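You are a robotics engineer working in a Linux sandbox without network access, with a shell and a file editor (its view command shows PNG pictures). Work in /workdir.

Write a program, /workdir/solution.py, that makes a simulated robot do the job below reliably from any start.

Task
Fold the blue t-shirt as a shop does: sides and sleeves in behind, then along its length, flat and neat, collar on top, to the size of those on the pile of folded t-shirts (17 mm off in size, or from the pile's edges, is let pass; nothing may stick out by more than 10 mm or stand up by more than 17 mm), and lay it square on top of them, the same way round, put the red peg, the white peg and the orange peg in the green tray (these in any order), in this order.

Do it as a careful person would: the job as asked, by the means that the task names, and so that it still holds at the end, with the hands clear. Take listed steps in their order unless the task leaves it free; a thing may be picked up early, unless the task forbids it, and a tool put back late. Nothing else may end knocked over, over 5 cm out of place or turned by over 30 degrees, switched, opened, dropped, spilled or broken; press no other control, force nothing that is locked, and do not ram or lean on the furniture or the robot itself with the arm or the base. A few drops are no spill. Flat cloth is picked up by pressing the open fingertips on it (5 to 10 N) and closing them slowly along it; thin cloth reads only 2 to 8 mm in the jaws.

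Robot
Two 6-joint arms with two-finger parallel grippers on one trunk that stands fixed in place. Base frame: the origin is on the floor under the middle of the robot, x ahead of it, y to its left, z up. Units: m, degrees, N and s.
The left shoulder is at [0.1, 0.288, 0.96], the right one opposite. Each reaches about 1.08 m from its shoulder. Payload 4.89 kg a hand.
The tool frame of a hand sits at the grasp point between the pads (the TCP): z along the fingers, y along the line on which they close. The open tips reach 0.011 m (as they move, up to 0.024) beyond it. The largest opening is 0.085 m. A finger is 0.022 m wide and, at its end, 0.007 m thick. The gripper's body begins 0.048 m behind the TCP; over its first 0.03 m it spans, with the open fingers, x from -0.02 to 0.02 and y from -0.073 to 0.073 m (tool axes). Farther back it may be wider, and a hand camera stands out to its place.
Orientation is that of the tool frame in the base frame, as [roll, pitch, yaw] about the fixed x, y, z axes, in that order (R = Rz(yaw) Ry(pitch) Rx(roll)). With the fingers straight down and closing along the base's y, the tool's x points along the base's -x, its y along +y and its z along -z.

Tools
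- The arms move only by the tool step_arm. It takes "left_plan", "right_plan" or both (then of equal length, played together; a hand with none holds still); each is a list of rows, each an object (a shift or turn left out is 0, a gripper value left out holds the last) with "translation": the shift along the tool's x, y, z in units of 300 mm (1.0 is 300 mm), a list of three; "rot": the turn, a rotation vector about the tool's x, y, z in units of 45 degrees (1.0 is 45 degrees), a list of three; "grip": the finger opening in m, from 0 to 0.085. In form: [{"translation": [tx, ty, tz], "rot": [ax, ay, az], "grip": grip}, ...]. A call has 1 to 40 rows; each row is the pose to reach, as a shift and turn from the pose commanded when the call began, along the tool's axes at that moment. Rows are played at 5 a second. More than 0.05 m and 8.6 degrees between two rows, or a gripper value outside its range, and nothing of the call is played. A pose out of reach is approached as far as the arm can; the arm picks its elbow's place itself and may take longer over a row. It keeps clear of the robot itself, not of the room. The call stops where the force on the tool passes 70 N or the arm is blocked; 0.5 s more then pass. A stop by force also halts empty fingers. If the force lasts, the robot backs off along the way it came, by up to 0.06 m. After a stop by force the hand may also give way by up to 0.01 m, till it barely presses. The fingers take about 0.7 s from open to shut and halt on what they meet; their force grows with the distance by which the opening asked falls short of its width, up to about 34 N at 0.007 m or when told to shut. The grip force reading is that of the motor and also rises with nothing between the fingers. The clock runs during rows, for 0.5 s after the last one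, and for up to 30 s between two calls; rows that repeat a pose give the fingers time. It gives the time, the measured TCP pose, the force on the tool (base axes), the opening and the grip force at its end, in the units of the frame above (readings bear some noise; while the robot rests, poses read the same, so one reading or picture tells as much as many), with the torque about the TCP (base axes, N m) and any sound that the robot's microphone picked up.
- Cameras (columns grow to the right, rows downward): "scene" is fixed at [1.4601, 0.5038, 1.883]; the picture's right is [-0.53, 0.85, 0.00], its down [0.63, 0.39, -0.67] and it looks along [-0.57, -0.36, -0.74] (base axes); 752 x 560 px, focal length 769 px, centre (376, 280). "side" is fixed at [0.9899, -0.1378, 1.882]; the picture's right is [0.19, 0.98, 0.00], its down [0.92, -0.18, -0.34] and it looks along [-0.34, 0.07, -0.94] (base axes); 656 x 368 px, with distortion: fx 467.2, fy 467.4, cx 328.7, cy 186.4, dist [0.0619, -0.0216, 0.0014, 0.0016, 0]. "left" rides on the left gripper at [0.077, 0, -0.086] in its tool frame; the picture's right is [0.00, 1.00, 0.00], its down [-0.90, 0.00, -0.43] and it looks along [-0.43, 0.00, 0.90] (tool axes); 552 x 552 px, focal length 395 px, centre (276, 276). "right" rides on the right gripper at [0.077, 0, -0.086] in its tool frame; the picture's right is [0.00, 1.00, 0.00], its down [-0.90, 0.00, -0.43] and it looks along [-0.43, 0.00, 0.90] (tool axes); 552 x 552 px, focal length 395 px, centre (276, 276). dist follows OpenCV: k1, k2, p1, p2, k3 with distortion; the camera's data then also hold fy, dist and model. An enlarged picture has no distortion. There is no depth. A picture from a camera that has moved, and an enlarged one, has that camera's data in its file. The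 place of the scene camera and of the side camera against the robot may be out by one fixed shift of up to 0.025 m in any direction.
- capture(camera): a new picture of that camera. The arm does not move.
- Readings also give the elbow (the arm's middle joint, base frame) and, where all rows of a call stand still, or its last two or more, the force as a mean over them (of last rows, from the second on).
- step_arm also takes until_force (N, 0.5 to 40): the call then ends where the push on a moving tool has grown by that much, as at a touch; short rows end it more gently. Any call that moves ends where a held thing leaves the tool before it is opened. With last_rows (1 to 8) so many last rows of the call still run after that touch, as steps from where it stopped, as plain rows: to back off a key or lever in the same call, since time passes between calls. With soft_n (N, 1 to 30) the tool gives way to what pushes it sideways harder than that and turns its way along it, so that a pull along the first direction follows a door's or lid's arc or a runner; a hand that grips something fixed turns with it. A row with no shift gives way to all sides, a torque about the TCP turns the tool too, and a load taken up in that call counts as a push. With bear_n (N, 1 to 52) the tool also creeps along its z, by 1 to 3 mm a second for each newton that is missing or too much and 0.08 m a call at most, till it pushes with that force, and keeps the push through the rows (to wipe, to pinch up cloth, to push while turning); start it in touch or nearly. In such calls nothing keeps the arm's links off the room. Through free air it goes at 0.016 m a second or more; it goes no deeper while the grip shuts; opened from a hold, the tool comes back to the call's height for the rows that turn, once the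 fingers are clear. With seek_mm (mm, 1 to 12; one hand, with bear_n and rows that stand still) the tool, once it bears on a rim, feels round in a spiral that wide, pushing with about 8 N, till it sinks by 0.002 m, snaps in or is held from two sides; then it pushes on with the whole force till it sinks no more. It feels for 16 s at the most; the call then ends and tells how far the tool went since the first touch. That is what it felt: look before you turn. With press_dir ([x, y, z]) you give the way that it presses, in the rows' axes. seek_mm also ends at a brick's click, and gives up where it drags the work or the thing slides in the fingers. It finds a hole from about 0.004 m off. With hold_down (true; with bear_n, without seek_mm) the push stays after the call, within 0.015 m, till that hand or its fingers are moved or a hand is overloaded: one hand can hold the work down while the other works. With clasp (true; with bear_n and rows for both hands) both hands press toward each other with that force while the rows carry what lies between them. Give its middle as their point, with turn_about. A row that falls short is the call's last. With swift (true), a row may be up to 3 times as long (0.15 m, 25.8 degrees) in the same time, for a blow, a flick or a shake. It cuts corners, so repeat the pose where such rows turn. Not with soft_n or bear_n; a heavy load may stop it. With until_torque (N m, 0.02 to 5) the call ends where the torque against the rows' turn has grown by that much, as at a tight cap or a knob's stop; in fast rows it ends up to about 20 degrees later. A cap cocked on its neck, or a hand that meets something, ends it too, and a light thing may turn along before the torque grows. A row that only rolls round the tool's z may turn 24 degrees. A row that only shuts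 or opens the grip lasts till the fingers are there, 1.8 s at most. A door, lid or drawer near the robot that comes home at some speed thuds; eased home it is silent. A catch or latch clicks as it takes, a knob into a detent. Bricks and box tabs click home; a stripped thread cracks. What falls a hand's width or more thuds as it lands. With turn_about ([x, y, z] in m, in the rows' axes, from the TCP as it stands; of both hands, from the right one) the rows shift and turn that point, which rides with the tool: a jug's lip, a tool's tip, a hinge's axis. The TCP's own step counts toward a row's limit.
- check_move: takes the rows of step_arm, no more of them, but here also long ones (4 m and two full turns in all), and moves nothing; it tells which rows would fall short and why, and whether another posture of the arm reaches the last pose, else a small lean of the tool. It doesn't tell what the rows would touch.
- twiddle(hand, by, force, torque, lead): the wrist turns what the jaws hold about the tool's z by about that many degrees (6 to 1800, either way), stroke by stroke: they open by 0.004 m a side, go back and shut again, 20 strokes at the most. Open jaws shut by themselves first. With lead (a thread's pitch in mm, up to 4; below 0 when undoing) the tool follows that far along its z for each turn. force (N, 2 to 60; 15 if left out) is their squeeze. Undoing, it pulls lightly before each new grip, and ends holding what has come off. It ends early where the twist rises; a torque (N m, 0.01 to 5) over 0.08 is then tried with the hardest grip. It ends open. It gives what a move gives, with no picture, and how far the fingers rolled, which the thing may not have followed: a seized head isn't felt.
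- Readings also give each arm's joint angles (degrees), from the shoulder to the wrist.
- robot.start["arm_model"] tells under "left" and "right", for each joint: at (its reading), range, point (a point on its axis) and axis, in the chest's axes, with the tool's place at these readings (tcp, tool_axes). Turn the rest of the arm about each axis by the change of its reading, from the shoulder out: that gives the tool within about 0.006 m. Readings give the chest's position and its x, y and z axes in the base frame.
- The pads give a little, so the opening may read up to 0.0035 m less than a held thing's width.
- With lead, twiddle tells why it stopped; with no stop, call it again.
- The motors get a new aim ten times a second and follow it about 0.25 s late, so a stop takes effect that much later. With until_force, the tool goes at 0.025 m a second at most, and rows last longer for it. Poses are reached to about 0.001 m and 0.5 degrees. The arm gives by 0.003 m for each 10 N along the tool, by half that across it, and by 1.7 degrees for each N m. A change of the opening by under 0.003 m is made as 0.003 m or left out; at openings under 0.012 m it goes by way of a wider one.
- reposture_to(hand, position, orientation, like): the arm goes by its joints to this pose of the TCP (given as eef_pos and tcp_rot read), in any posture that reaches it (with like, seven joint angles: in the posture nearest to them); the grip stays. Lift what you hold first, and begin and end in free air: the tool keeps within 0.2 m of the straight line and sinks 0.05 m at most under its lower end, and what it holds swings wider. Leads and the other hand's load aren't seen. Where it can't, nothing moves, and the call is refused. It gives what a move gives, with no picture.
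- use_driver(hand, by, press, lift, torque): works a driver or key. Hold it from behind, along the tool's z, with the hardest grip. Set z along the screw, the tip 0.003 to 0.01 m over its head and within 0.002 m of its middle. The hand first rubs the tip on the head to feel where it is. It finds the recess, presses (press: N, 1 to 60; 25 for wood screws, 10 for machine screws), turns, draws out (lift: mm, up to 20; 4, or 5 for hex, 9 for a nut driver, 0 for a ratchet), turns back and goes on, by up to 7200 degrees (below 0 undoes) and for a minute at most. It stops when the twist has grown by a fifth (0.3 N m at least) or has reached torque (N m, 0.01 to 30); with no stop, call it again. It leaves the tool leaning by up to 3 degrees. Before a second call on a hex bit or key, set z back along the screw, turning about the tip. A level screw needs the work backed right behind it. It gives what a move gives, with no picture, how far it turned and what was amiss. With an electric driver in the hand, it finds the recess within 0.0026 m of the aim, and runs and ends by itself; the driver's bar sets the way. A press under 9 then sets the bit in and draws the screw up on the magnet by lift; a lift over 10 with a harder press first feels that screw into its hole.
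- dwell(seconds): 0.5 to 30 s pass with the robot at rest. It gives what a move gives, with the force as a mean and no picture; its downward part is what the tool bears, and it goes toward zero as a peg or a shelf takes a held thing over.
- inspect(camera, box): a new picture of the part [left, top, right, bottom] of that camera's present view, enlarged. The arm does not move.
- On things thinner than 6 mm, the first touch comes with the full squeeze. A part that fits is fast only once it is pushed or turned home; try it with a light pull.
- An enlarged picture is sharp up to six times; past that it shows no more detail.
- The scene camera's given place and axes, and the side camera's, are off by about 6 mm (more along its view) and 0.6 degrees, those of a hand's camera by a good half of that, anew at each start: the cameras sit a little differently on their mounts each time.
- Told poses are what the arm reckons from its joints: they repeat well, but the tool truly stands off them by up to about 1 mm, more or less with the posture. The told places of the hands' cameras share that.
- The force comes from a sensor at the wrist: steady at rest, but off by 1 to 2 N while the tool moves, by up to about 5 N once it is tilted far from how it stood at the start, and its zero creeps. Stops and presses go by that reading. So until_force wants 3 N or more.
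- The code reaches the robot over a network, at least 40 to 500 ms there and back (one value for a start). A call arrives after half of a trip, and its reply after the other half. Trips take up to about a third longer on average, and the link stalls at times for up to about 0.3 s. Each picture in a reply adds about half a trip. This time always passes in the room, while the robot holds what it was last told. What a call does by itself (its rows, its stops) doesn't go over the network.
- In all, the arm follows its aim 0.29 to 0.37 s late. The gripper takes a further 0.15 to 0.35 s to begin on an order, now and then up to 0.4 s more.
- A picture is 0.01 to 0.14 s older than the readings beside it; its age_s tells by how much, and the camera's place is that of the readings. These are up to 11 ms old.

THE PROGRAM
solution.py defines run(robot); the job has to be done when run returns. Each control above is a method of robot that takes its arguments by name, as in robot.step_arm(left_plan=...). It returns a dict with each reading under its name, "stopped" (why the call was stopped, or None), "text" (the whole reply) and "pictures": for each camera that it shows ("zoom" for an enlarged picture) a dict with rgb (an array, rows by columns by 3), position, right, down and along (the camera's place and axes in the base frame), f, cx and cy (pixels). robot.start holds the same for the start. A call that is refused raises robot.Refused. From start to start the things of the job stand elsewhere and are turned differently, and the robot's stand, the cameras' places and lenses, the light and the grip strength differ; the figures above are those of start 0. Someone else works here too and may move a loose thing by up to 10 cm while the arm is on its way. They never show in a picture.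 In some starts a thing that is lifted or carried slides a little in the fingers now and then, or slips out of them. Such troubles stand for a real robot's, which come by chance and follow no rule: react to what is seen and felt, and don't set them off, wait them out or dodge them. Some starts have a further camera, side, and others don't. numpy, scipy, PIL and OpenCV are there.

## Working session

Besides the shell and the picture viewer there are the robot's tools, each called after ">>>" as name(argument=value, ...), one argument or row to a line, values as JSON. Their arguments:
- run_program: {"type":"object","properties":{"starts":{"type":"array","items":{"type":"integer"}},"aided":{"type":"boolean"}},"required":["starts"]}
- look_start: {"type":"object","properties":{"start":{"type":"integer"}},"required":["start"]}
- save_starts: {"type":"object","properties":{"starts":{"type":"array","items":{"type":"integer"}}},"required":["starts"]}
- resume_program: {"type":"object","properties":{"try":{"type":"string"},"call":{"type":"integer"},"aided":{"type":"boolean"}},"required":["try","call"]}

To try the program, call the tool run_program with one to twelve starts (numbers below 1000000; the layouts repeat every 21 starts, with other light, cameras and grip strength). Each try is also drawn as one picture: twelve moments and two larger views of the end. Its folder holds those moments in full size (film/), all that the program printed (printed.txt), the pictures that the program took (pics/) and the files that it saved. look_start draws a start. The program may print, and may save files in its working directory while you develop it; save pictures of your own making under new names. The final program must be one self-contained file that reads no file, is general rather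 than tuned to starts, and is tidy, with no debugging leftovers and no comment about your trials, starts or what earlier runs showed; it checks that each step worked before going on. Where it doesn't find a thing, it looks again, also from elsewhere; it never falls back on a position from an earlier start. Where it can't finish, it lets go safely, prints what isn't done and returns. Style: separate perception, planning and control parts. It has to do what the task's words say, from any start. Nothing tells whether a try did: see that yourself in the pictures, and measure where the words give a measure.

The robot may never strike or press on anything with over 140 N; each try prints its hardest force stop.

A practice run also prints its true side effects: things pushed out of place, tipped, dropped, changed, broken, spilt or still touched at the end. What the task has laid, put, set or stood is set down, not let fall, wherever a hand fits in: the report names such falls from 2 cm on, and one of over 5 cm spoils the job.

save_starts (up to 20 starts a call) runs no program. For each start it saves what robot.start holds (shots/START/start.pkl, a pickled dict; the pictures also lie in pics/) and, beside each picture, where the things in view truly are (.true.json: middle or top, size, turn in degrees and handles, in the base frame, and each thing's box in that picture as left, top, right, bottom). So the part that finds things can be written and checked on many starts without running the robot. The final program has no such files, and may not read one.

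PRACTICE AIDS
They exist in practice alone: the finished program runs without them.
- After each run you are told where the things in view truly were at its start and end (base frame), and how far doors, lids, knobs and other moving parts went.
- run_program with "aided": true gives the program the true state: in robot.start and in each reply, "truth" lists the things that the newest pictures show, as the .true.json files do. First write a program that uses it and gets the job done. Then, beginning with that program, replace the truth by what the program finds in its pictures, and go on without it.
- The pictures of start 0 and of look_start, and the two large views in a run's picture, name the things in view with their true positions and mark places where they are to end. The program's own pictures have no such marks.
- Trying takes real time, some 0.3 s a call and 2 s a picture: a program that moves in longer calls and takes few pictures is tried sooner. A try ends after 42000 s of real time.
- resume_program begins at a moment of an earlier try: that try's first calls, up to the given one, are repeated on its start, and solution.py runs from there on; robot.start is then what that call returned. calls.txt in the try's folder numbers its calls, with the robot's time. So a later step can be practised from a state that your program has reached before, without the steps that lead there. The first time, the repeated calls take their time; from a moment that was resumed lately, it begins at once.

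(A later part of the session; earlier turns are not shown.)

View /workdir/tmp/scene.png

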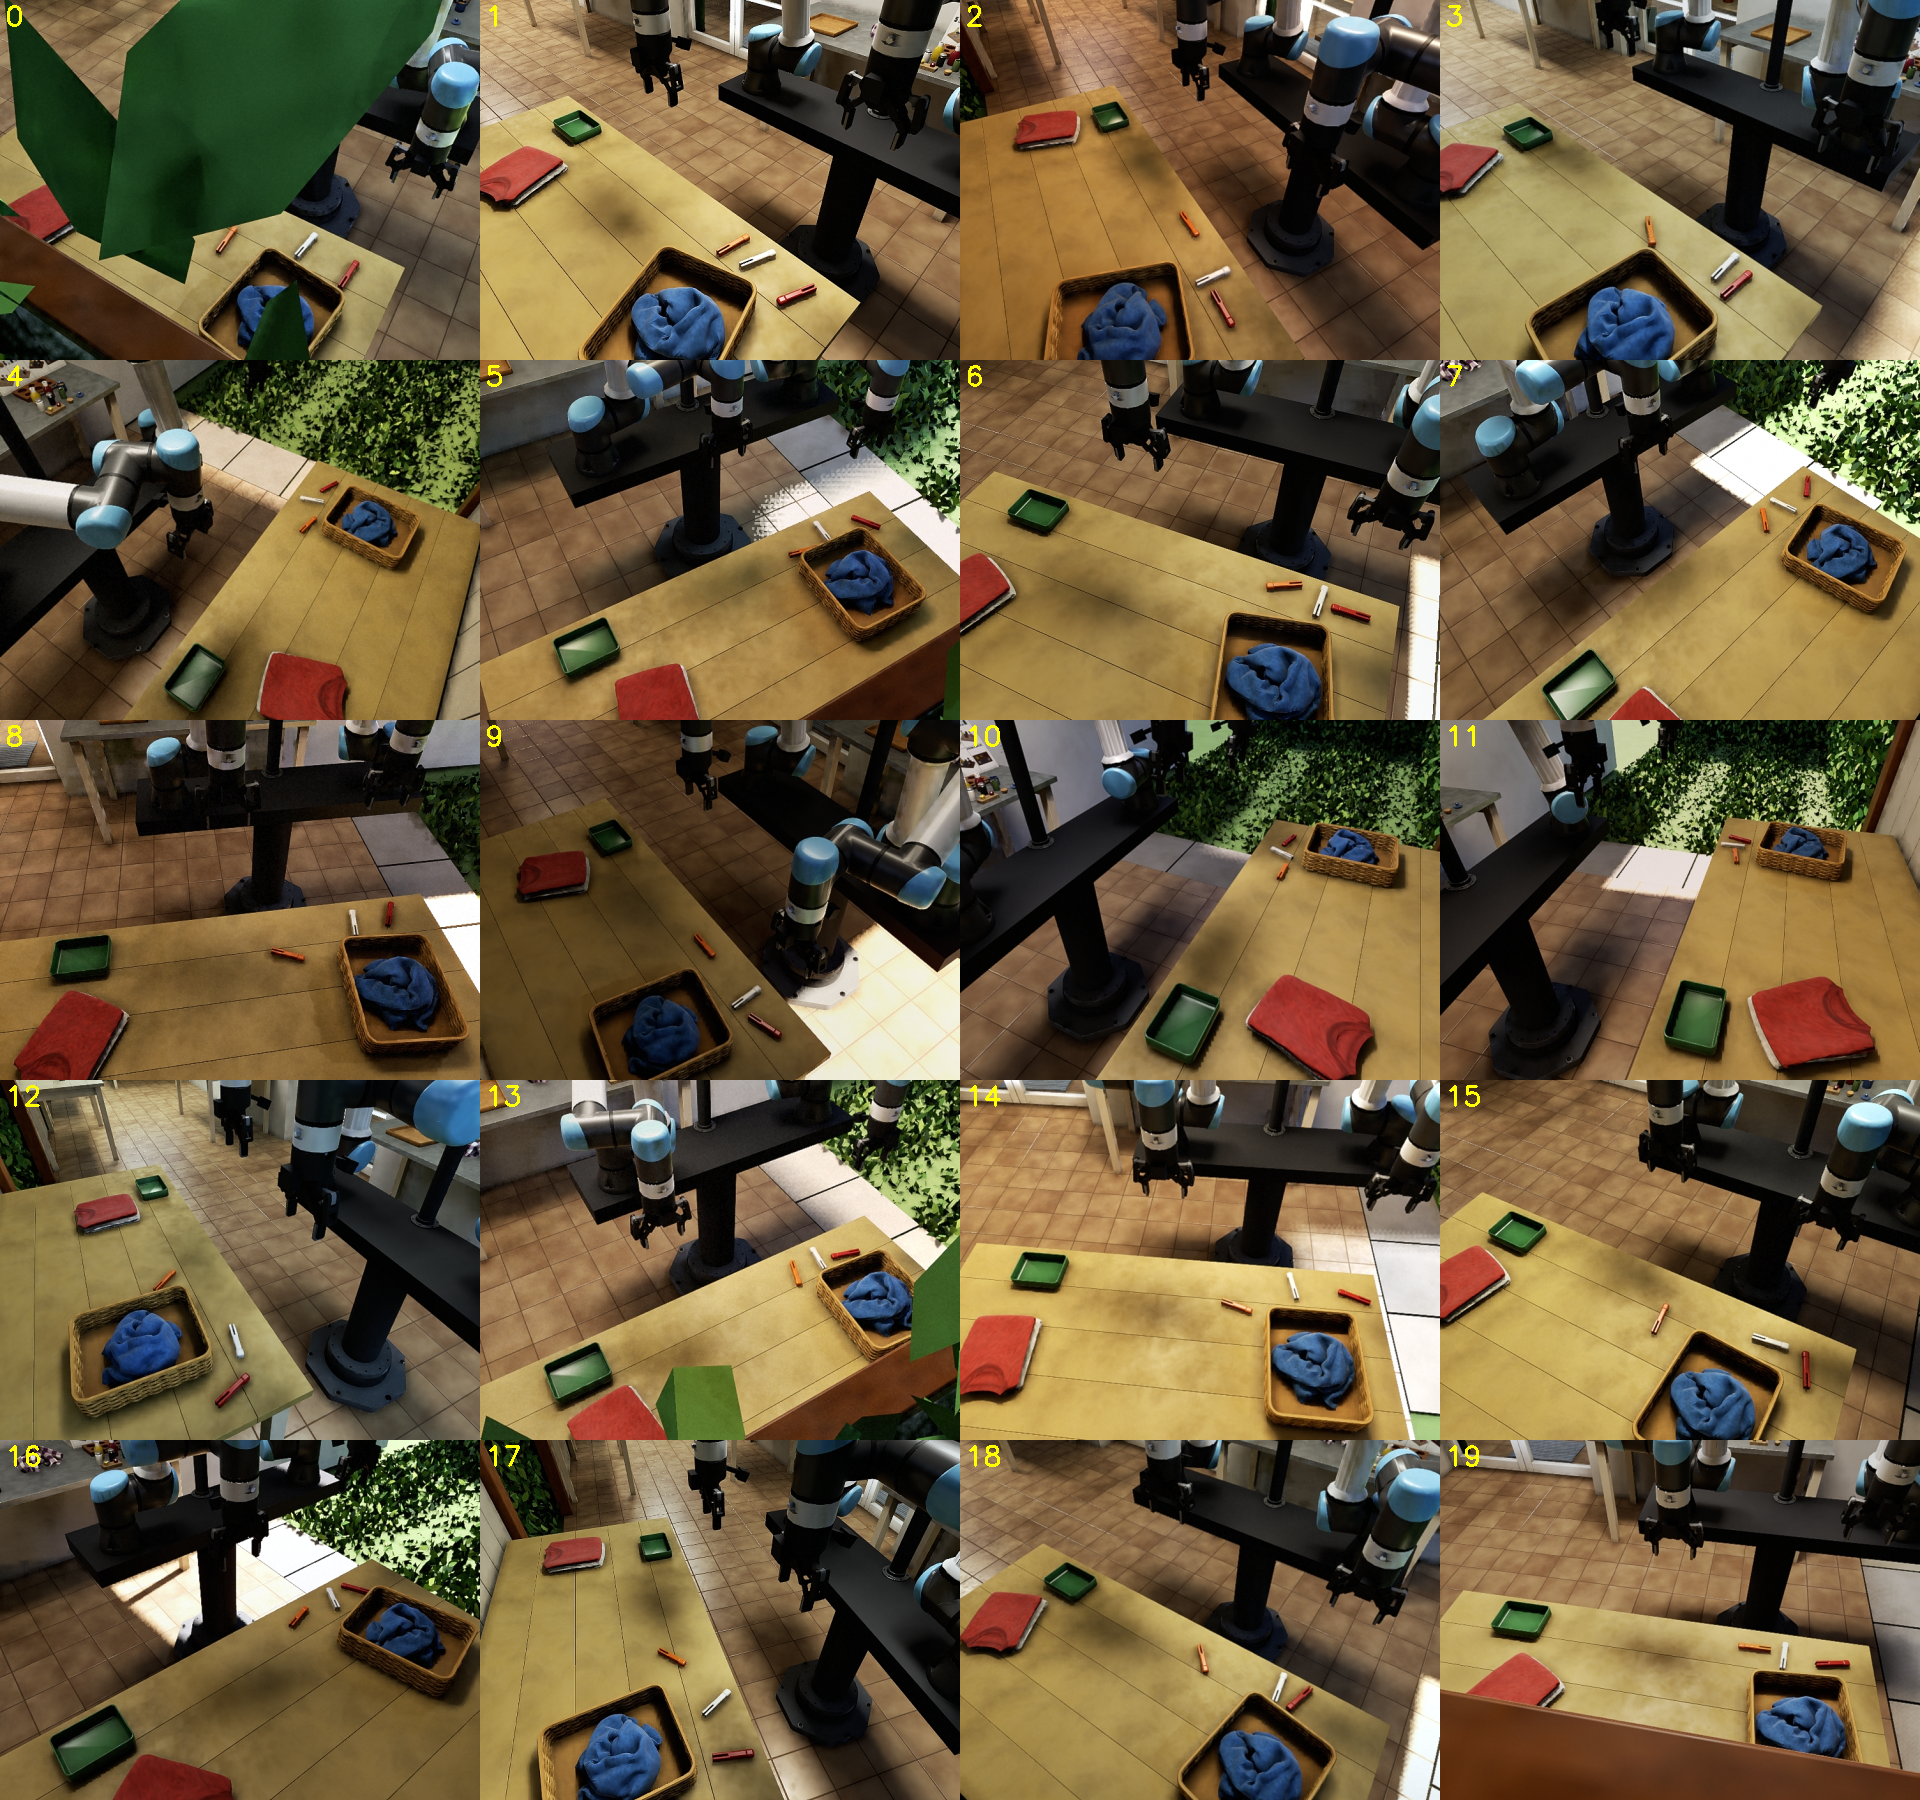

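View /workdir/tmp/side.png

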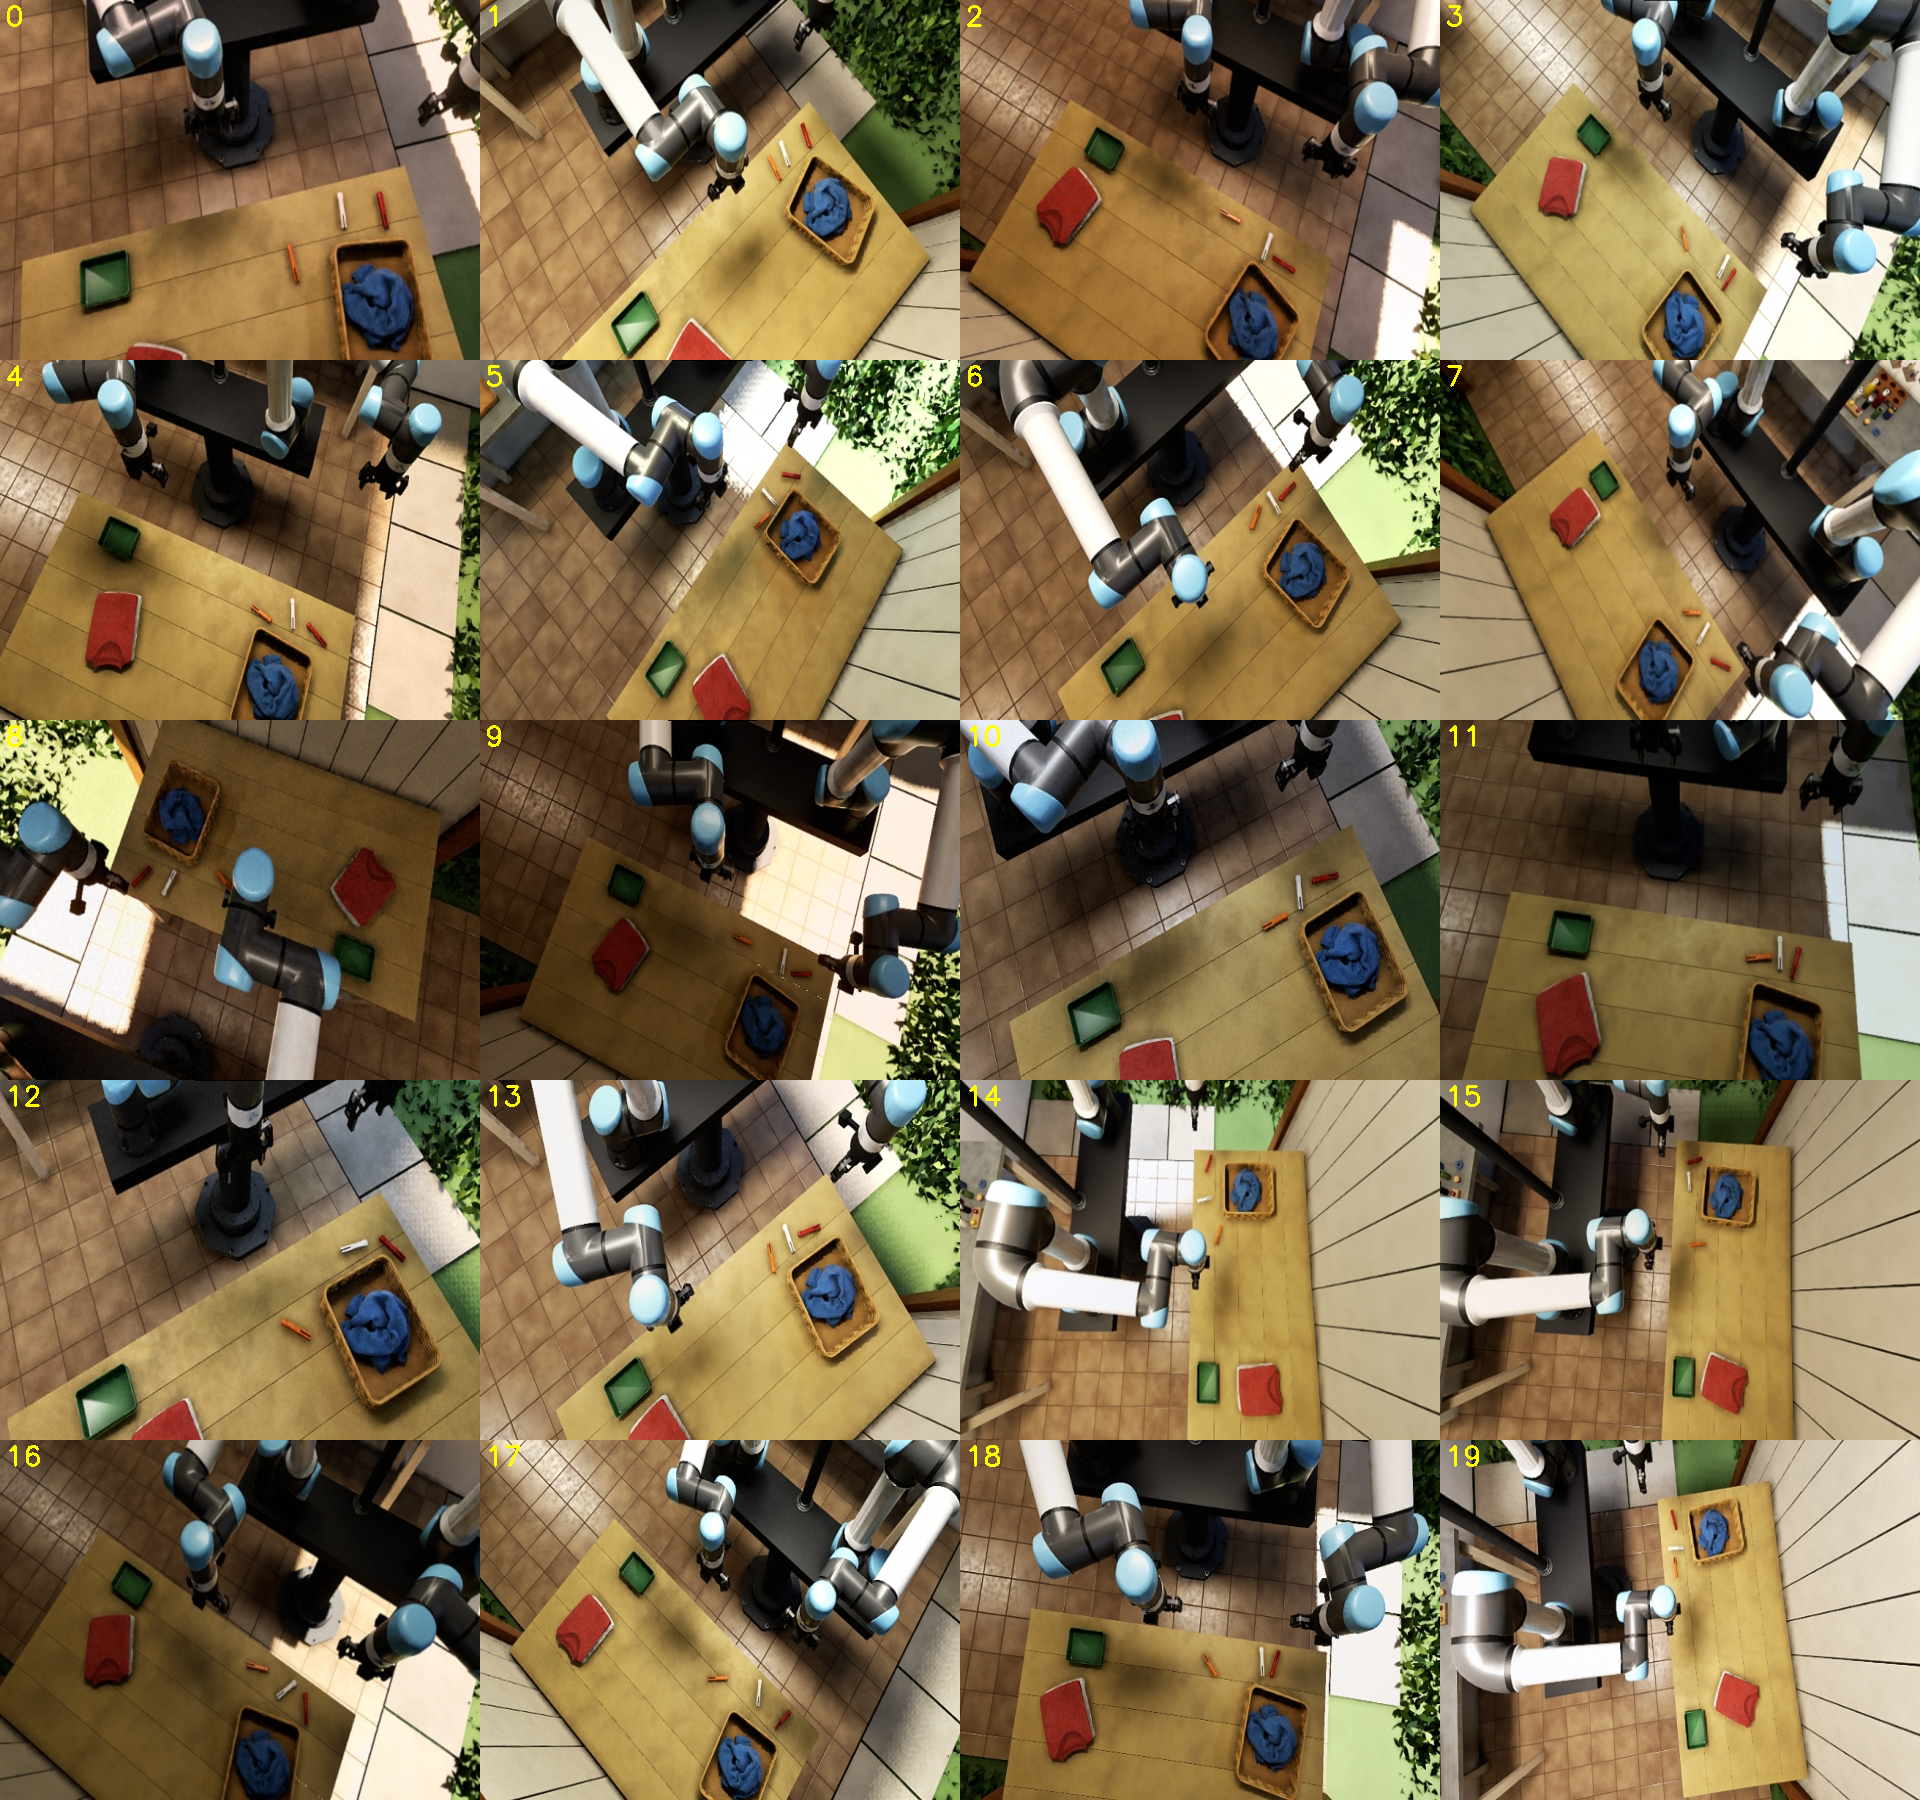

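```bash
cd /workdir; python3 -c "
import json,glob
for i in range(20):
  seen={}
  for f in glob.glob(f'shots/{i}/pics/*.true.json'):
    for t in json.load(open(f))['things']:
      t.pop('box',None); seen[t['name']]=t
  print(i)
  for k,t in seen.items(): print('   ',{a:b for a,b in t.items() if a not in ('corners','own_corners','foot_top_z','tilt')})
"; python3 -c "import numpy,scipy,cv2,PIL;print(numpy.__version__,scipy.__version__,cv2.__version__,PIL.__version__)"; python3 -c "import matplotlib"; which gcc g++ cc clang
```

```text
0
    {'name': 'blue t-shirt', 'centre': [0.955, 0.29, 0.775], 'top_z': 0.837, 'lies_open': 0.2, 'neck': [0.902, 0.311, 0.768]}
    {'name': 'red peg', 'centre': [0.733, 0.391, 0.748], 'size': [0.096, 0.019, 0.016], 'yaw': -5.0}
    {'name': 'peg dish', 'top': [0.73, -0.54, 0.744], 'size': [0.144, 0.104], 'yaw': -90.0}
    {'name': 'white peg', 'centre': [0.71, 0.256, 0.748], 'size': [0.096, 0.019, 0.016], 'yaw': -8.0}
    {'name': 'orange peg', 'centre': [0.808, 0.061, 0.748], 'size': [0.096, 0.019, 0.016], 'yaw': 2.0}
1
    {'name': 'blue t-shirt', 'centre': [0.91, 0.085, 0.775], 'top_z': 0.837, 'lies_open': 0.2, 'neck': [0.853, 0.083, 0.768]}
    {'name': 'red peg', 'centre': [0.669, 0.201, 0.748], 'size': [0.096, 0.019, 0.016], 'yaw': 158.0}
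    {'name': 'peg dish', 'top': [0.68, -0.74, 0.744], 'size': [0.144, 0.104], 'yaw': -90.0}
    {'name': 'white peg', 'centre': [0.656, 0.079, 0.748], 'size': [0.096, 0.019, 0.016], 'yaw': -20.0}
    {'name': 'orange peg', 'centre': [0.666, 0.008, 0.748], 'size': [0.096, 0.019, 0.016], 'yaw': -10.0}
2
    {'name': 'blue t-shirt', 'centre': [0.957, 0.379, 0.775], 'top_z': 0.837, 'lies_open': 0.2, 'neck': [0.909, 0.409, 0.768]}
    {'name': 'red peg', 'centre': [0.734, 0.434, 0.748], 'size': [0.096, 0.019, 0.016], 'yaw': -92.0}
    {'name': 'peg dish', 'top': [0.73, -0.44, 0.744], 'size': [0.144, 0.104], 'yaw': -90.0}
    {'name': 'white peg', 'centre': [0.712, 0.353, 0.748], 'size': [0.096, 0.019, 0.016], 'yaw': -2.0}
    {'name': 'orange peg', 'centre': [0.691, 0.177, 0.748], 'size': [0.096, 0.019, 0.016], 'yaw': -88.0}
3
    {'name': 'blue t-shirt', 'centre': [0.968, 0.371, 0.775], 'top_z': 0.837, 'lies_open': 0.2, 'neck': [0.915, 0.392, 0.768]}
    {'name': 'red peg', 'centre': [0.719, 0.449, 0.748], 'size': [0.096, 0.019, 0.016], 'yaw': -3.0}
    {'name': 'peg dish', 'top': [0.73, -0.44, 0.744], 'size': [0.144, 0.104], 'yaw': -90.0}
    {'name': 'white peg', 'centre': [0.699, 0.401, 0.748], 'size': [0.096, 0.019, 0.016], 'yaw': 3.0}
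    {'name': 'orange peg', 'centre': [0.743, 0.192, 0.748], 'size': [0.096, 0.019, 0.016], 'yaw': -125.0}
4
    {'name': 'blue t-shirt', 'centre': [0.905, 0.592, 0.775], 'top_z': 0.837, 'lies_open': 0.21, 'neck': [0.851, 0.609, 0.768]}
    {'name': 'red peg', 'centre': [0.693, 0.719, 0.748], 'size': [0.096, 0.019, 0.016], 'yaw': 66.0}
    {'name': 'peg dish', 'top': [0.68, -0.19, 0.744], 'size': [0.144, 0.104], 'yaw': -90.0}
    {'name': 'white peg', 'centre': [0.665, 0.61, 0.748], 'size': [0.096, 0.019, 0.016], 'yaw': 17.0}
    {'name': 'orange peg', 'centre': [0.707, 0.486, 0.748], 'size': [0.096, 0.019, 0.016], 'yaw': -101.0}
    {'name': 'green tray', 'centre': [0.68, -0.19, 0.757], 'size': [0.15, 0.11, 0.035], 'yaw': -90.0}
5
    {'name': 'blue t-shirt', 'centre': [0.872, 0.067, 0.775], 'top_z': 0.837, 'lies_open': 0.2, 'neck': [0.817, 0.082, 0.768]}
    {'name': 'red peg', 'centre': [0.692, 0.247, 0.748], 'size': [0.096, 0.019, 0.016], 'yaw': 32.0}
    {'name': 'peg dish', 'top': [0.68, -0.69, 0.744], 'size': [0.144, 0.104], 'yaw': -90.0}
    {'name': 'white peg', 'centre': [0.658, 0.099, 0.748], 'size': [0.096, 0.019, 0.016], 'yaw': -5.0}
    {'name': 'orange peg', 'centre': [0.691, 0.001, 0.748], 'size': [0.096, 0.019, 0.016], 'yaw': -102.0}
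    {'name': 'wicker basket', 'centre': [0.873, 0.061, 0.775], 'size': [0.29, 0.24, 0.07], 'yaw': -1.0}
6
    {'name': 'blue t-shirt', 'centre': [0.907, 0.119, 0.775], 'top_z': 0.837, 'lies_open': 0.2, 'neck': [0.85, 0.12, 0.768]}
    {'name': 'red peg', 'centre': [0.654, 0.245, 0.748], 'size': [0.096, 0.019, 0.016], 'yaw': 92.0}
    {'name': 'peg dish', 'top': [0.68, -0.69, 0.744], 'size': [0.144, 0.104], 'yaw': -90.0}
    {'name': 'white peg', 'centre': [0.65, 0.168, 0.748], 'size': [0.096, 0.019, 0.016], 'yaw': -3.0}
    {'name': 'orange peg', 'centre': [0.64, 0.069, 0.748], 'size': [0.096, 0.019, 0.016], 'yaw': 117.0}
    {'name': 'wicker basket', 'centre': [0.91, 0.114, 0.775], 'size': [0.29, 0.24, 0.07], 'yaw': 13.0}
7
    {'name': 'blue t-shirt', 'centre': [0.951, 0.151, 0.775], 'top_z': 0.837, 'lies_open': 0.2, 'neck': [0.894, 0.154, 0.768]}
    {'name': 'red peg', 'centre': [0.707, 0.324, 0.748], 'size': [0.096, 0.019, 0.016], 'yaw': 123.0}
    {'name': 'peg dish', 'top': [0.73, -0.64, 0.744], 'size': [0.144, 0.104], 'yaw': -90.0}
    {'name': 'white peg', 'centre': [0.704, 0.193, 0.748], 'size': [0.096, 0.019, 0.016], 'yaw': 11.0}
    {'name': 'orange peg', 'centre': [0.701, 0.1, 0.748], 'size': [0.096, 0.019, 0.016], 'yaw': -42.0}
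8
    {'name': 'blue t-shirt', 'centre': [0.904, 0.129, 0.775], 'top_z': 0.837, 'lies_open': 0.2, 'neck': [0.85, 0.149, 0.768]}
    {'name': 'red peg', 'centre': [0.651, 0.222, 0.748], 'size': [0.096, 0.019, 0.016], 'yaw': -29.0}
    {'name': 'peg dish', 'top': [0.68, -0.69, 0.744], 'size': [0.144, 0.104], 'yaw': -90.0}
    {'name': 'white peg', 'centre': [0.669, 0.101, 0.748], 'size': [0.096, 0.019, 0.016], 'yaw': -12.0}
    {'name': 'orange peg', 'centre': [0.748, -0.121, 0.748], 'size': [0.096, 0.019, 0.016], 'yaw': -115.0}
9
    {'name': 'blue t-shirt', 'centre': [0.905, 0.298, 0.775], 'top_z': 0.837, 'lies_open': 0.2, 'neck': [0.852, 0.319, 0.768]}
    {'name': 'red peg', 'centre': [0.675, 0.413, 0.748], 'size': [0.096, 0.019, 0.016], 'yaw': -71.0}
    {'name': 'peg dish', 'top': [0.68, -0.49, 0.744], 'size': [0.144, 0.104], 'yaw': -90.0}
    {'name': 'white peg', 'centre': [0.664, 0.321, 0.748], 'size': [0.096, 0.019, 0.016], 'yaw': 6.0}
    {'name': 'orange peg', 'centre': [0.662, 0.113, 0.748], 'size': [0.096, 0.019, 0.016], 'yaw': -89.0}
    {'name': 'wicker basket', 'centre': [0.905, 0.292, 0.775], 'size': [0.29, 0.24, 0.07], 'yaw': -7.0}
10
    {'name': 'blue t-shirt', 'centre': [0.903, 0.449, 0.775], 'top_z': 0.837, 'lies_open': 0.2, 'neck': [0.848, 0.462, 0.768]}
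    {'name': 'red peg', 'centre': [0.681, 0.488, 0.748], 'size': [0.096, 0.019, 0.016], 'yaw': 77.0}
    {'name': 'peg dish', 'top': [0.68, -0.39, 0.744], 'size': [0.144, 0.104], 'yaw': -90.0}
    {'name': 'white peg', 'centre': [0.679, 0.384, 0.748], 'size': [0.096, 0.019, 0.016], 'yaw': -22.0}
    {'name': 'orange peg', 'centre': [0.715, 0.27, 0.748], 'size': [0.096, 0.019, 0.016], 'yaw': -90.0}
11
    {'name': 'blue t-shirt', 'centre': [0.95, 0.536, 0.775], 'top_z': 0.837, 'lies_open': 0.2, 'neck': [0.897, 0.558, 0.768]}
    {'name': 'red peg', 'centre': [0.715, 0.6, 0.748], 'size': [0.096, 0.019, 0.016], 'yaw': -18.0}
    {'name': 'peg dish', 'top': [0.73, -0.24, 0.744], 'size': [0.144, 0.104], 'yaw': -90.0}
    {'name': 'white peg', 'centre': [0.696, 0.542, 0.748], 'size': [0.096, 0.019, 0.016], 'yaw': 0.0}
    {'name': 'orange peg', 'centre': [0.717, 0.467, 0.748], 'size': [0.096, 0.019, 0.016], 'yaw': -79.0}
12
    {'name': 'blue t-shirt', 'centre': [0.896, 0.055, 0.775], 'top_z': 0.837, 'lies_open': 0.21, 'neck': [0.841, 0.072, 0.768]}
    {'name': 'red peg', 'centre': [0.742, 0.236, 0.748], 'size': [0.096, 0.019, 0.016], 'yaw': 20.0}
    {'name': 'peg dish', 'top': [0.68, -0.74, 0.744], 'size': [0.144, 0.104], 'yaw': -90.0}
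    {'name': 'white peg', 'centre': [0.683, 0.124, 0.748], 'size': [0.096, 0.019, 0.016], 'yaw': -101.0}
    {'name': 'orange peg', 'centre': [0.784, -0.164, 0.748], 'size': [0.096, 0.019, 0.016], 'yaw': 38.0}
13
    {'name': 'blue t-shirt', 'centre': [0.901, 0.025, 0.775], 'top_z': 0.837, 'lies_open': 0.2, 'neck': [0.847, 0.044, 0.768]}
    {'name': 'red peg', 'centre': [0.694, 0.081, 0.748], 'size': [0.096, 0.019, 0.016], 'yaw': 74.0}
    {'name': 'peg dish', 'top': [0.68, -0.79, 0.744], 'size': [0.144, 0.104], 'yaw': -90.0}
    {'name': 'white peg', 'centre': [0.667, -0.006, 0.748], 'size': [0.096, 0.019, 0.016], 'yaw': -12.0}
    {'name': 'orange peg', 'centre': [0.679, -0.102, 0.748], 'size': [0.096, 0.019, 0.016], 'yaw': 159.0}
    {'name': 'wicker basket', 'centre': [0.902, 0.019, 0.775], 'size': [0.29, 0.24, 0.07], 'yaw': -4.0}
    {'name': 'green tray', 'centre': [0.68, -0.79, 0.757], 'size': [0.15, 0.11, 0.035], 'yaw': -90.0}
14
    {'name': 'blue t-shirt', 'centre': [0.91, 0.088, 0.775], 'top_z': 0.837, 'lies_open': 0.2, 'neck': [0.855, 0.102, 0.768]}
    {'name': 'red peg', 'centre': [0.676, 0.232, 0.748], 'size': [0.096, 0.019, 0.016], 'yaw': 69.0}
    {'name': 'peg dish', 'top': [0.68, -0.74, 0.744], 'size': [0.144, 0.104], 'yaw': -90.0}
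    {'name': 'white peg', 'centre': [0.654, 0.05, 0.748], 'size': [0.096, 0.019, 0.016], 'yaw': 11.0}
    {'name': 'orange peg', 'centre': [0.742, -0.119, 0.748], 'size': [0.096, 0.019, 0.016], 'yaw': -107.0}
15
    {'name': 'blue t-shirt', 'centre': [0.896, 0.092, 0.775], 'top_z': 0.837, 'lies_open': 0.21, 'neck': [0.842, 0.11, 0.768]}
    {'name': 'red peg', 'centre': [0.697, 0.258, 0.748], 'size': [0.096, 0.019, 0.016], 'yaw': 18.0}
    {'name': 'peg dish', 'top': [0.68, -0.69, 0.744], 'size': [0.144, 0.104], 'yaw': -90.0}
    {'name': 'white peg', 'centre': [0.668, 0.156, 0.748], 'size': [0.096, 0.019, 0.016], 'yaw': -82.0}
    {'name': 'orange peg', 'centre': [0.739, -0.132, 0.748], 'size': [0.096, 0.019, 0.016], 'yaw': 7.0}
16
    {'name': 'blue t-shirt', 'centre': [0.896, -0.003, 0.775], 'top_z': 0.837, 'lies_open': 0.2, 'neck': [0.839, -0.002, 0.768]}
    {'name': 'red peg', 'centre': [0.667, 0.075, 0.748], 'size': [0.096, 0.019, 0.016], 'yaw': 26.0}
    {'name': 'peg dish', 'top': [0.68, -0.79, 0.744], 'size': [0.144, 0.104], 'yaw': -90.0}
    {'name': 'white peg', 'centre': [0.654, -0.018, 0.748], 'size': [0.096, 0.019, 0.016], 'yaw': -30.0}
    {'name': 'orange peg', 'centre': [0.651, -0.157, 0.748], 'size': [0.096, 0.019, 0.016], 'yaw': -72.0}
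17
    {'name': 'blue t-shirt', 'centre': [0.897, 0.342, 0.775], 'top_z': 0.837, 'lies_open': 0.2, 'neck': [0.841, 0.348, 0.768]}
    {'name': 'red peg', 'centre': [0.654, 0.402, 0.748], 'size': [0.096, 0.019, 0.016], 'yaw': -11.0}
    {'name': 'peg dish', 'top': [0.68, -0.49, 0.744], 'size': [0.144, 0.104], 'yaw': -90.0}
    {'name': 'white peg', 'centre': [0.65, 0.263, 0.748], 'size': [0.096, 0.019, 0.016], 'yaw': 30.0}
    {'name': 'orange peg', 'centre': [0.73, 0.083, 0.748], 'size': [0.096, 0.019, 0.016], 'yaw': -49.0}
18
    {'name': 'blue t-shirt', 'centre': [0.876, 0.43, 0.775], 'top_z': 0.837, 'lies_open': 0.2, 'neck': [0.824, 0.453, 0.768]}
    {'name': 'red peg', 'centre': [0.645, 0.436, 0.748], 'size': [0.096, 0.019, 0.016], 'yaw': 163.0}
    {'name': 'peg dish', 'top': [0.68, -0.39, 0.744], 'size': [0.144, 0.104], 'yaw': -90.0}
    {'name': 'white peg', 'centre': [0.645, 0.377, 0.748], 'size': [0.096, 0.019, 0.016], 'yaw': 8.0}
    {'name': 'orange peg', 'centre': [0.683, 0.153, 0.748], 'size': [0.096, 0.019, 0.016], 'yaw': -135.0}
    {'name': 'wicker basket', 'centre': [0.877, 0.425, 0.775], 'size': [0.29, 0.24, 0.07], 'yaw': -9.0}
19
    {'name': 'blue t-shirt', 'centre': [0.903, 0.049, 0.775], 'top_z': 0.837, 'lies_open': 0.2, 'neck': [0.847, 0.059, 0.768]}
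    {'name': 'red peg', 'centre': [0.671, 0.146, 0.748], 'size': [0.096, 0.019, 0.016], 'yaw': -78.0}
    {'name': 'peg dish', 'top': [0.68, -0.79, 0.744], 'size': [0.144, 0.104], 'yaw': -90.0}
    {'name': 'white peg', 'centre': [0.667, 0.01, 0.748], 'size': [0.096, 0.019, 0.016], 'yaw': -6.0}
    {'name': 'orange peg', 'centre': [0.653, -0.075, 0.748], 'size': [0.096, 0.019, 0.016], 'yaw': 91.0}
2.3.5 1.16.1 4.12.0 12.3.0Traceback (most recent call last):
  File "<string>", line 1, in <module>
    import matplotlib
ModuleNotFoundError: No module named 'matplotlib'
which: no gcc in (/usr/local/sbin:/usr/local/bin:/usr/sbin:/usr/bin:/sbin:/bin)
which: no g++ in (/usr/local/sbin:/usr/local/bin:/usr/sbin:/usr/bin:/sbin:/bin)
which: no cc in (/usr/local/sbin:/usr/local/bin:/usr/sbin:/usr/bin:/sbin:/bin)
which: no clang in (/usr/local/sbin:/usr/local/bin:/usr/sbin:/usr/bin:/sbin:/bin)
```

```bash
cd /workdir; python3 -c "
import cv2,numpy as np
a=cv2.imread('shots/10/pics/000_scene.png'); b=cv2.imread('shots/1/pics/000_scene.png'); c=cv2.imread('shots/11/pics/000_scene.png'); d=cv2.imread('shots/3/pics/000_scene.png')
o=np.vstack([np.hstack([cv2.resize(a[360:560,420:690],None,fx=3,fy=3,interpolation=cv2.INTER_CUBIC),cv2.resize(c[360:560,450:720],None,fx=3,fy=3,interpolation=cv2.INTER_CUBIC)]),np.hstack([cv2.resize(b[360:560,170:440],None,fx=3,fy=3,interpolation=cv2.INTER_CUBIC),cv2.resize(d[360:560,150:420],None,fx=3,fy=3,interpolation=cv2.INTER_CUBIC)])])
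cv2.imwrite('tmp/a.png',o)
"; cat shots/4/pics/000_scene.true.json; echo; cat shots/13/pics/000_scene.true.json; grep -l -i pile shots/*/pics/*.true.json | head
```

```text
{"time_s": 0.0, "things": [{"name": "blue t-shirt", "centre": [0.905, 0.592, 0.775], "corners": [[0.873, 0.487, 0.748], [0.999, 0.551, 0.748], [0.927, 0.687, 0.779], [0.807, 0.592, 0.752]], "top_z": 0.837, "own_corners": [[0.952, 0.569, 0.747], [0.887, 0.578, 0.747], [0.819, 0.576, 0.747], [0.973, 0.625, 0.747]], "lies_open": 0.21, "neck": [0.851, 0.609, 0.768], "box": [536, 219, 623, 291]}, {"name": "red peg", "centre": [0.693, 0.719, 0.748], "size": [0.096, 0.019, 0.016], "yaw": 66.0, "tilt": 0, "foot_top_z": [0.74, 0.756], "box": [500, 187, 531, 207]}, {"name": "peg dish", "top": [0.68, -0.19, 0.744], "size": [0.144, 0.104], "yaw": -90.0}, {"name": "white peg", "centre": [0.665, 0.61, 0.748], "size": [0.096, 0.019, 0.016], "yaw": 17.0, "tilt": 0, "foot_top_z": [0.74, 0.756], "box": [470, 211, 508, 226]}, {"name": "orange peg", "centre": [0.707, 0.486, 0.748], "size": [0.096, 0.019, 0.016], "yaw": -101.0, "tilt": 0, "foot_top_z": [0.74, 0.756], "box": [469, 243, 497, 270]}, {"name": "green tray", "centre": [0.68, -0.19, 0.757], "size": [0.15, 0.11, 0.035], "yaw": -90.0, "tilt": 0, "foot_top_z": [0.74, 0.775], "box": [257, 440, 353, 548]}]}
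{"time_s": 0.0, "things": [{"name": "blue t-shirt", "centre": [0.901, 0.025, 0.775], "corners": [[0.867, -0.079, 0.748], [0.994, -0.018, 0.748], [0.916, 0.122, 0.782], [0.803, 0.027, 0.752]], "top_z": 0.837, "own_corners": [[0.947, 0.001, 0.747], [0.882, 0.011, 0.747], [0.814, 0.011, 0.747], [0.969, 0.057, 0.747]], "lies_open": 0.2, "neck": [0.847, 0.044, 0.768], "box": [565, 298, 677, 400]}, {"name": "red peg", "centre": [0.694, 0.081, 0.748], "size": [0.096, 0.019, 0.016], "yaw": 74.0, "tilt": 0, "foot_top_z": [0.74, 0.756], "box": [549, 262, 596, 279]}, {"name": "peg dish", "top": [0.68, -0.79, 0.744], "size": [0.144, 0.104], "yaw": -90.0}, {"name": "white peg", "centre": [0.667, -0.006, 0.748], "size": [0.096, 0.019, 0.016], "yaw": -12.0, "tilt": 0, "foot_top_z": [0.74, 0.756], "box": [516, 260, 544, 297]}, {"name": "orange peg", "centre": [0.679, -0.102, 0.748], "size": [0.096, 0.019, 0.016], "yaw": 159.0, "tilt": 0, "foot_top_z": [0.74, 0.756], "box": [485, 280, 505, 321]}, {"name": "wicker basket", "centre": [0.902, 0.019, 0.775], "size": [0.29, 0.24, 0.07], "yaw": -4.0, "tilt": 0, "foot_top_z": [0.74, 0.81], "box": [526, 263, 682, 438]}, {"name": "green tray", "centre": [0.68, -0.79, 0.757], "size": [0.15, 0.11, 0.035], "yaw": -90.0, "tilt": 0, "foot_top_z": [0.74, 0.775], "box": [99, 408, 208, 504]}]}
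```

View /workdir/tmp/a.png

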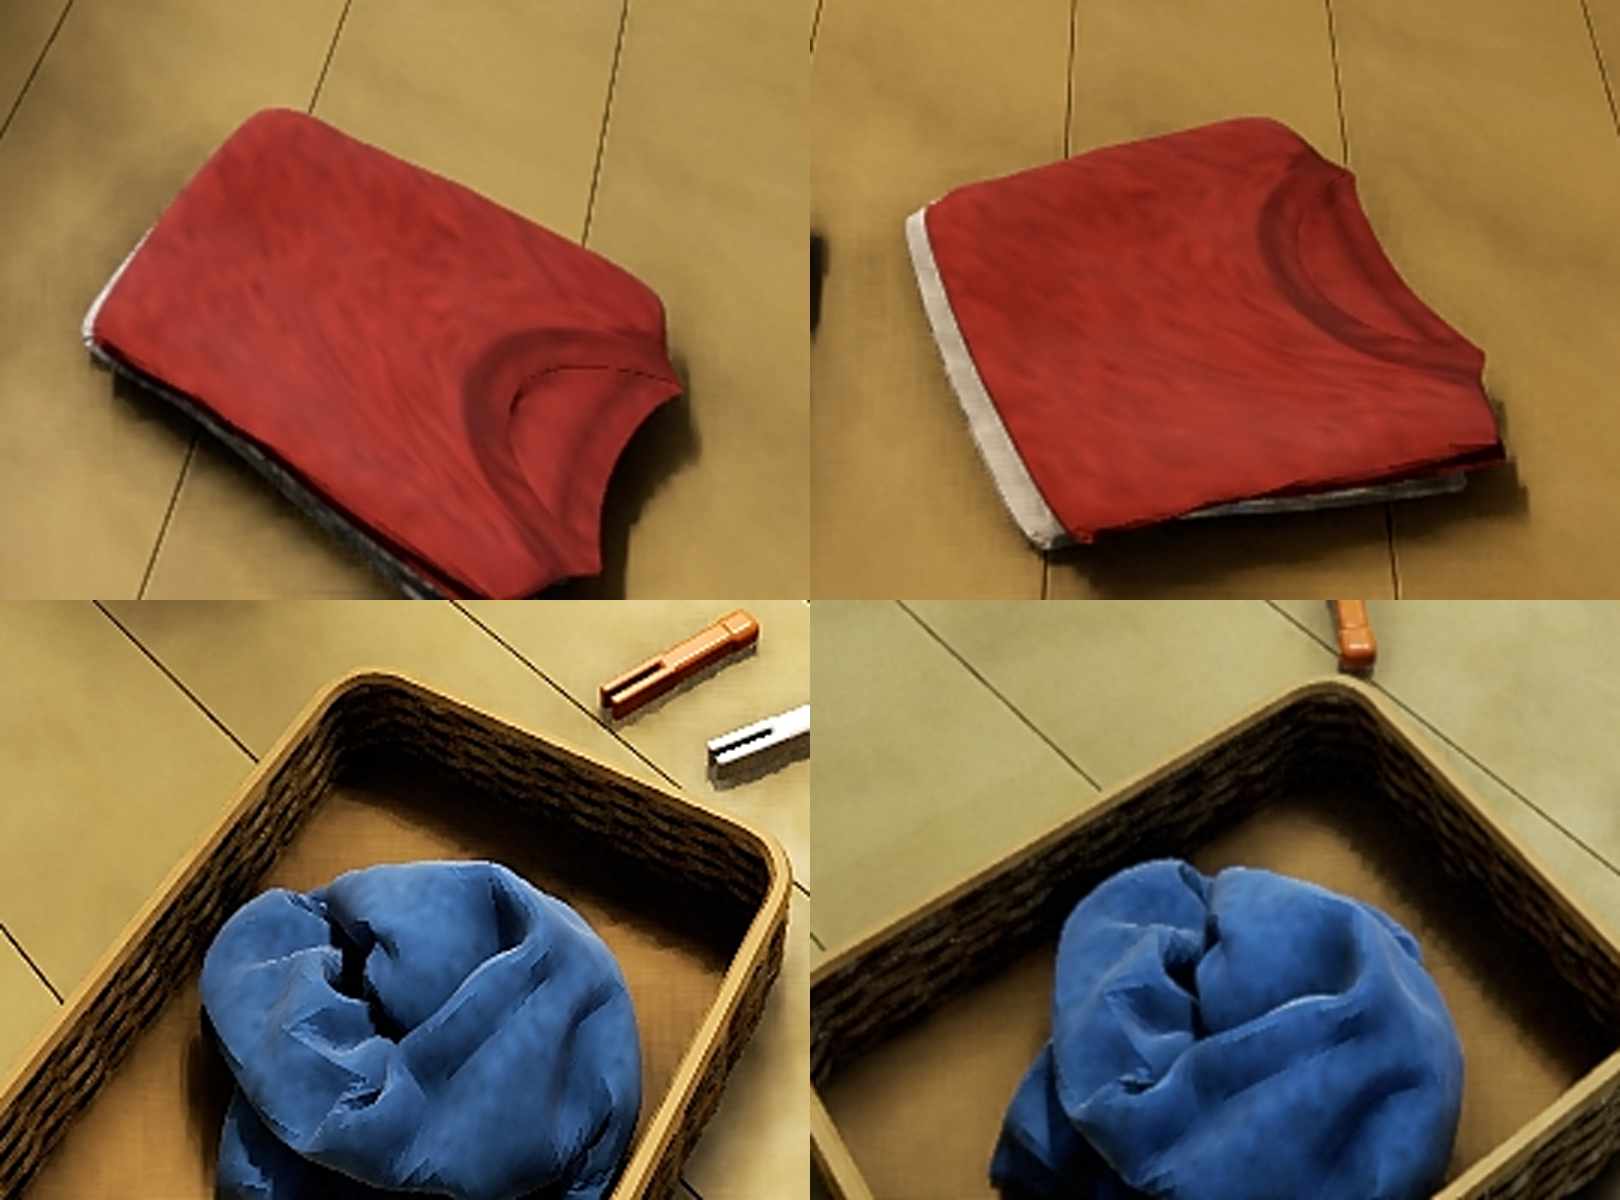

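View /workdir/runs/002_start1/pics/000_scene.png

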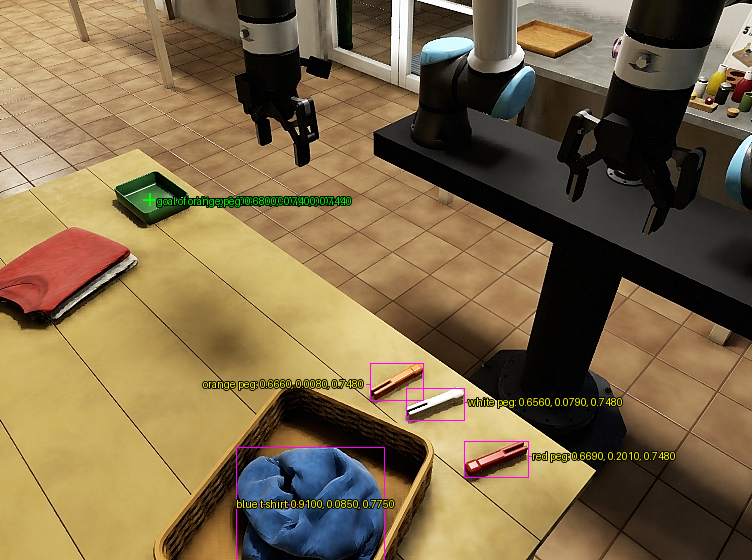

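```bash
mkdir -p /workdir/dev; cd /workdir/dev; cat > p0.py <<'EOF'
import time, pickle
import numpy as np, cv2
from scipy.spatial.transform import Rotation as Rot, Slerp

HANDS=("left","right")
def down(yaw=0.0, tilt=0.0, toward=0.0):
    """fingers down; yaw about vertical; fingers leaning by tilt toward the heading `toward`"""
    R=Rot.from_euler('z',yaw,degrees=True)*Rot.from_matrix(np.diag([-1.,1,-1]))
    a=np.radians(toward)
    return Rot.from_rotvec(np.radians(tilt)*np.array([np.sin(a),-np.cos(a),0]))*R

class Bot:
    def __init__(s,robot):
        s.r=robot; s.last=robot.start; s.cmd={}
        for h in HANDS: s.sync(h)
    def pose(s,h):
        return np.array(s.last[h+'_eef_pos']),Rot.from_euler('xyz',s.last[h+'_tcp_rot'],degrees=True)
    def sync(s,h): s.cmd[h]=s.pose(h)
    def rows(s,h,poses,grips=None):
        p0,R0=s.cmd[h]; out=[]
        for i,(p,R) in enumerate(poses):
            row={'translation':list(map(float,R0.inv().apply(p-p0)/0.3)),'rot':list(map(float,(R0.inv()*R).as_rotvec(degrees=True)/45))}
            if grips is not None and grips[i] is not None: row['grip']=float(grips[i])
            out.append(row)
        return out
    def play(s,plans,grips={},**kw):
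        n=len(next(iter(plans.values())))
        for k in range(0,n,40):
            args={h+'_plan':s.rows(h,P[k:k+40],grips[h][k:k+40] if h in grips else None) for h,P in plans.items()}
            t=time.time()
            s.last=s.r.step_arm(**args,**kw)
            for h,P in plans.items():
                s.cmd[h]=P[min(k+40,n)-1]
                p,R=s.pose(h)
                e=np.linalg.norm(p-s.cmd[h][0])
                print(f"  t={s.last['clock']:.1f} real {time.time()-t:.1f} {h} at {np.round(p,3)} err {e*1000:.1f} F {s.last[h+'_wrist_force']} w {s.last[h+'_gripper_width']} gf {s.last[h+'_grip_force']} stop {s.last['stopped']} pics {list(s.last['pictures'])}")
                if s.last['stopped'] or e>0.01 or 'bear_n' in kw: s.sync(h)
            if s.last['stopped']: break
        return s.last
    def move(s,step=0.045,turn=8.0,grip={},hold=0,kw={},**goals):
        n=1
        for h,(p,R) in goals.items():
            p0,R0=s.cmd[h]
            n=max(n,int(np.ceil(np.linalg.norm(np.array(p)-p0)/step)),int(np.ceil(np.degrees((R0.inv()*R).magnitude())/turn)))
        plans={}
        for h,(p,R) in goals.items():
            p0,R0=s.cmd[h]; d=(R0.inv()*R).as_rotvec()
            plans[h]=[(p0+(np.array(p)-p0)*t,R0*Rot.from_rotvec(d*t)) for t in list(np.arange(1,n+1)/n)+[1.0]*hold]
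        return s.play(plans,{h:[g]*(n+hold) for h,g in grip.items()},**kw)
    def grip(s,h,w,n=1,**kw):
        w0=s.last[h+'_gripper_width']
        return s.play({h:[s.cmd[h]]*n},{h:[min(0.085,max(0,w0+(w-w0)*(i+1)/n)) for i in range(n)]},**kw)
    def cap(s,c):
        t=time.time()
        s.last=s.r.capture(camera=c)
        for th in s.last.get('truth',[]) if isinstance(s.last.get('truth'),list) else []:
            if 'shirt' in th['name']: print('   TRUTH',th)
        print('  cap',c,round(time.time()-t,1))
        return s.last['pictures'][c]
EOF
cat > e1.py <<'EOF'
def run(robot):
    b=Bot(robot)
    print(robot.start.keys()); print(robot.start['truth'])
    T=robot.start['truth']; T=T['things'] if isinstance(T,dict) else T
    sh=[t for t in T if t['name']=='blue t-shirt'][0]
    c=np.array(sh['centre'])
    pics=[]
    r=b.move(left=([0.72,c[1],1.15],down()),right=([0.72,c[1]-0.72,1.15],down()))
    print(r['text']); print(r.keys())
    pics+= [b.cap('left'),b.cap('right')]
    b.move(left=([0.85,c[1],1.0],down(0,10,0)),right=([0.85,c[1]-0.72,1.0],down(0,0,0)))
    pics+= [b.cap('left'),b.cap('right')]
    b.move(right=([0.6,c[1]-0.6,1.1],down()))
    b.move(left=([c[0]-0.02,c[1],0.90],down(0,10,0)),grip={'left':0.05})
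    b.move(left=([c[0]-0.01,c[1],0.80],down(0,10,0)),step=0.02)
    b.cap('left')
    b.grip('left',0.0,5)
    b.cap('left')
    b.move(left=([c[0]-0.05,c[1],1.25],down(0,10,0)),step=0.03)
    b.cap('scene');b.cap('side')
    b.move(left=([0.75,c[1]-0.3,1.3],down(0,0,0)),step=0.03)
    b.cap('scene');b.cap('side');b.cap('left')
    pickle.dump(pics,open('pics.pkl','wb'))
EOF
cat p0.py e1.py > ../solution.py
```

```text
(no output)
```

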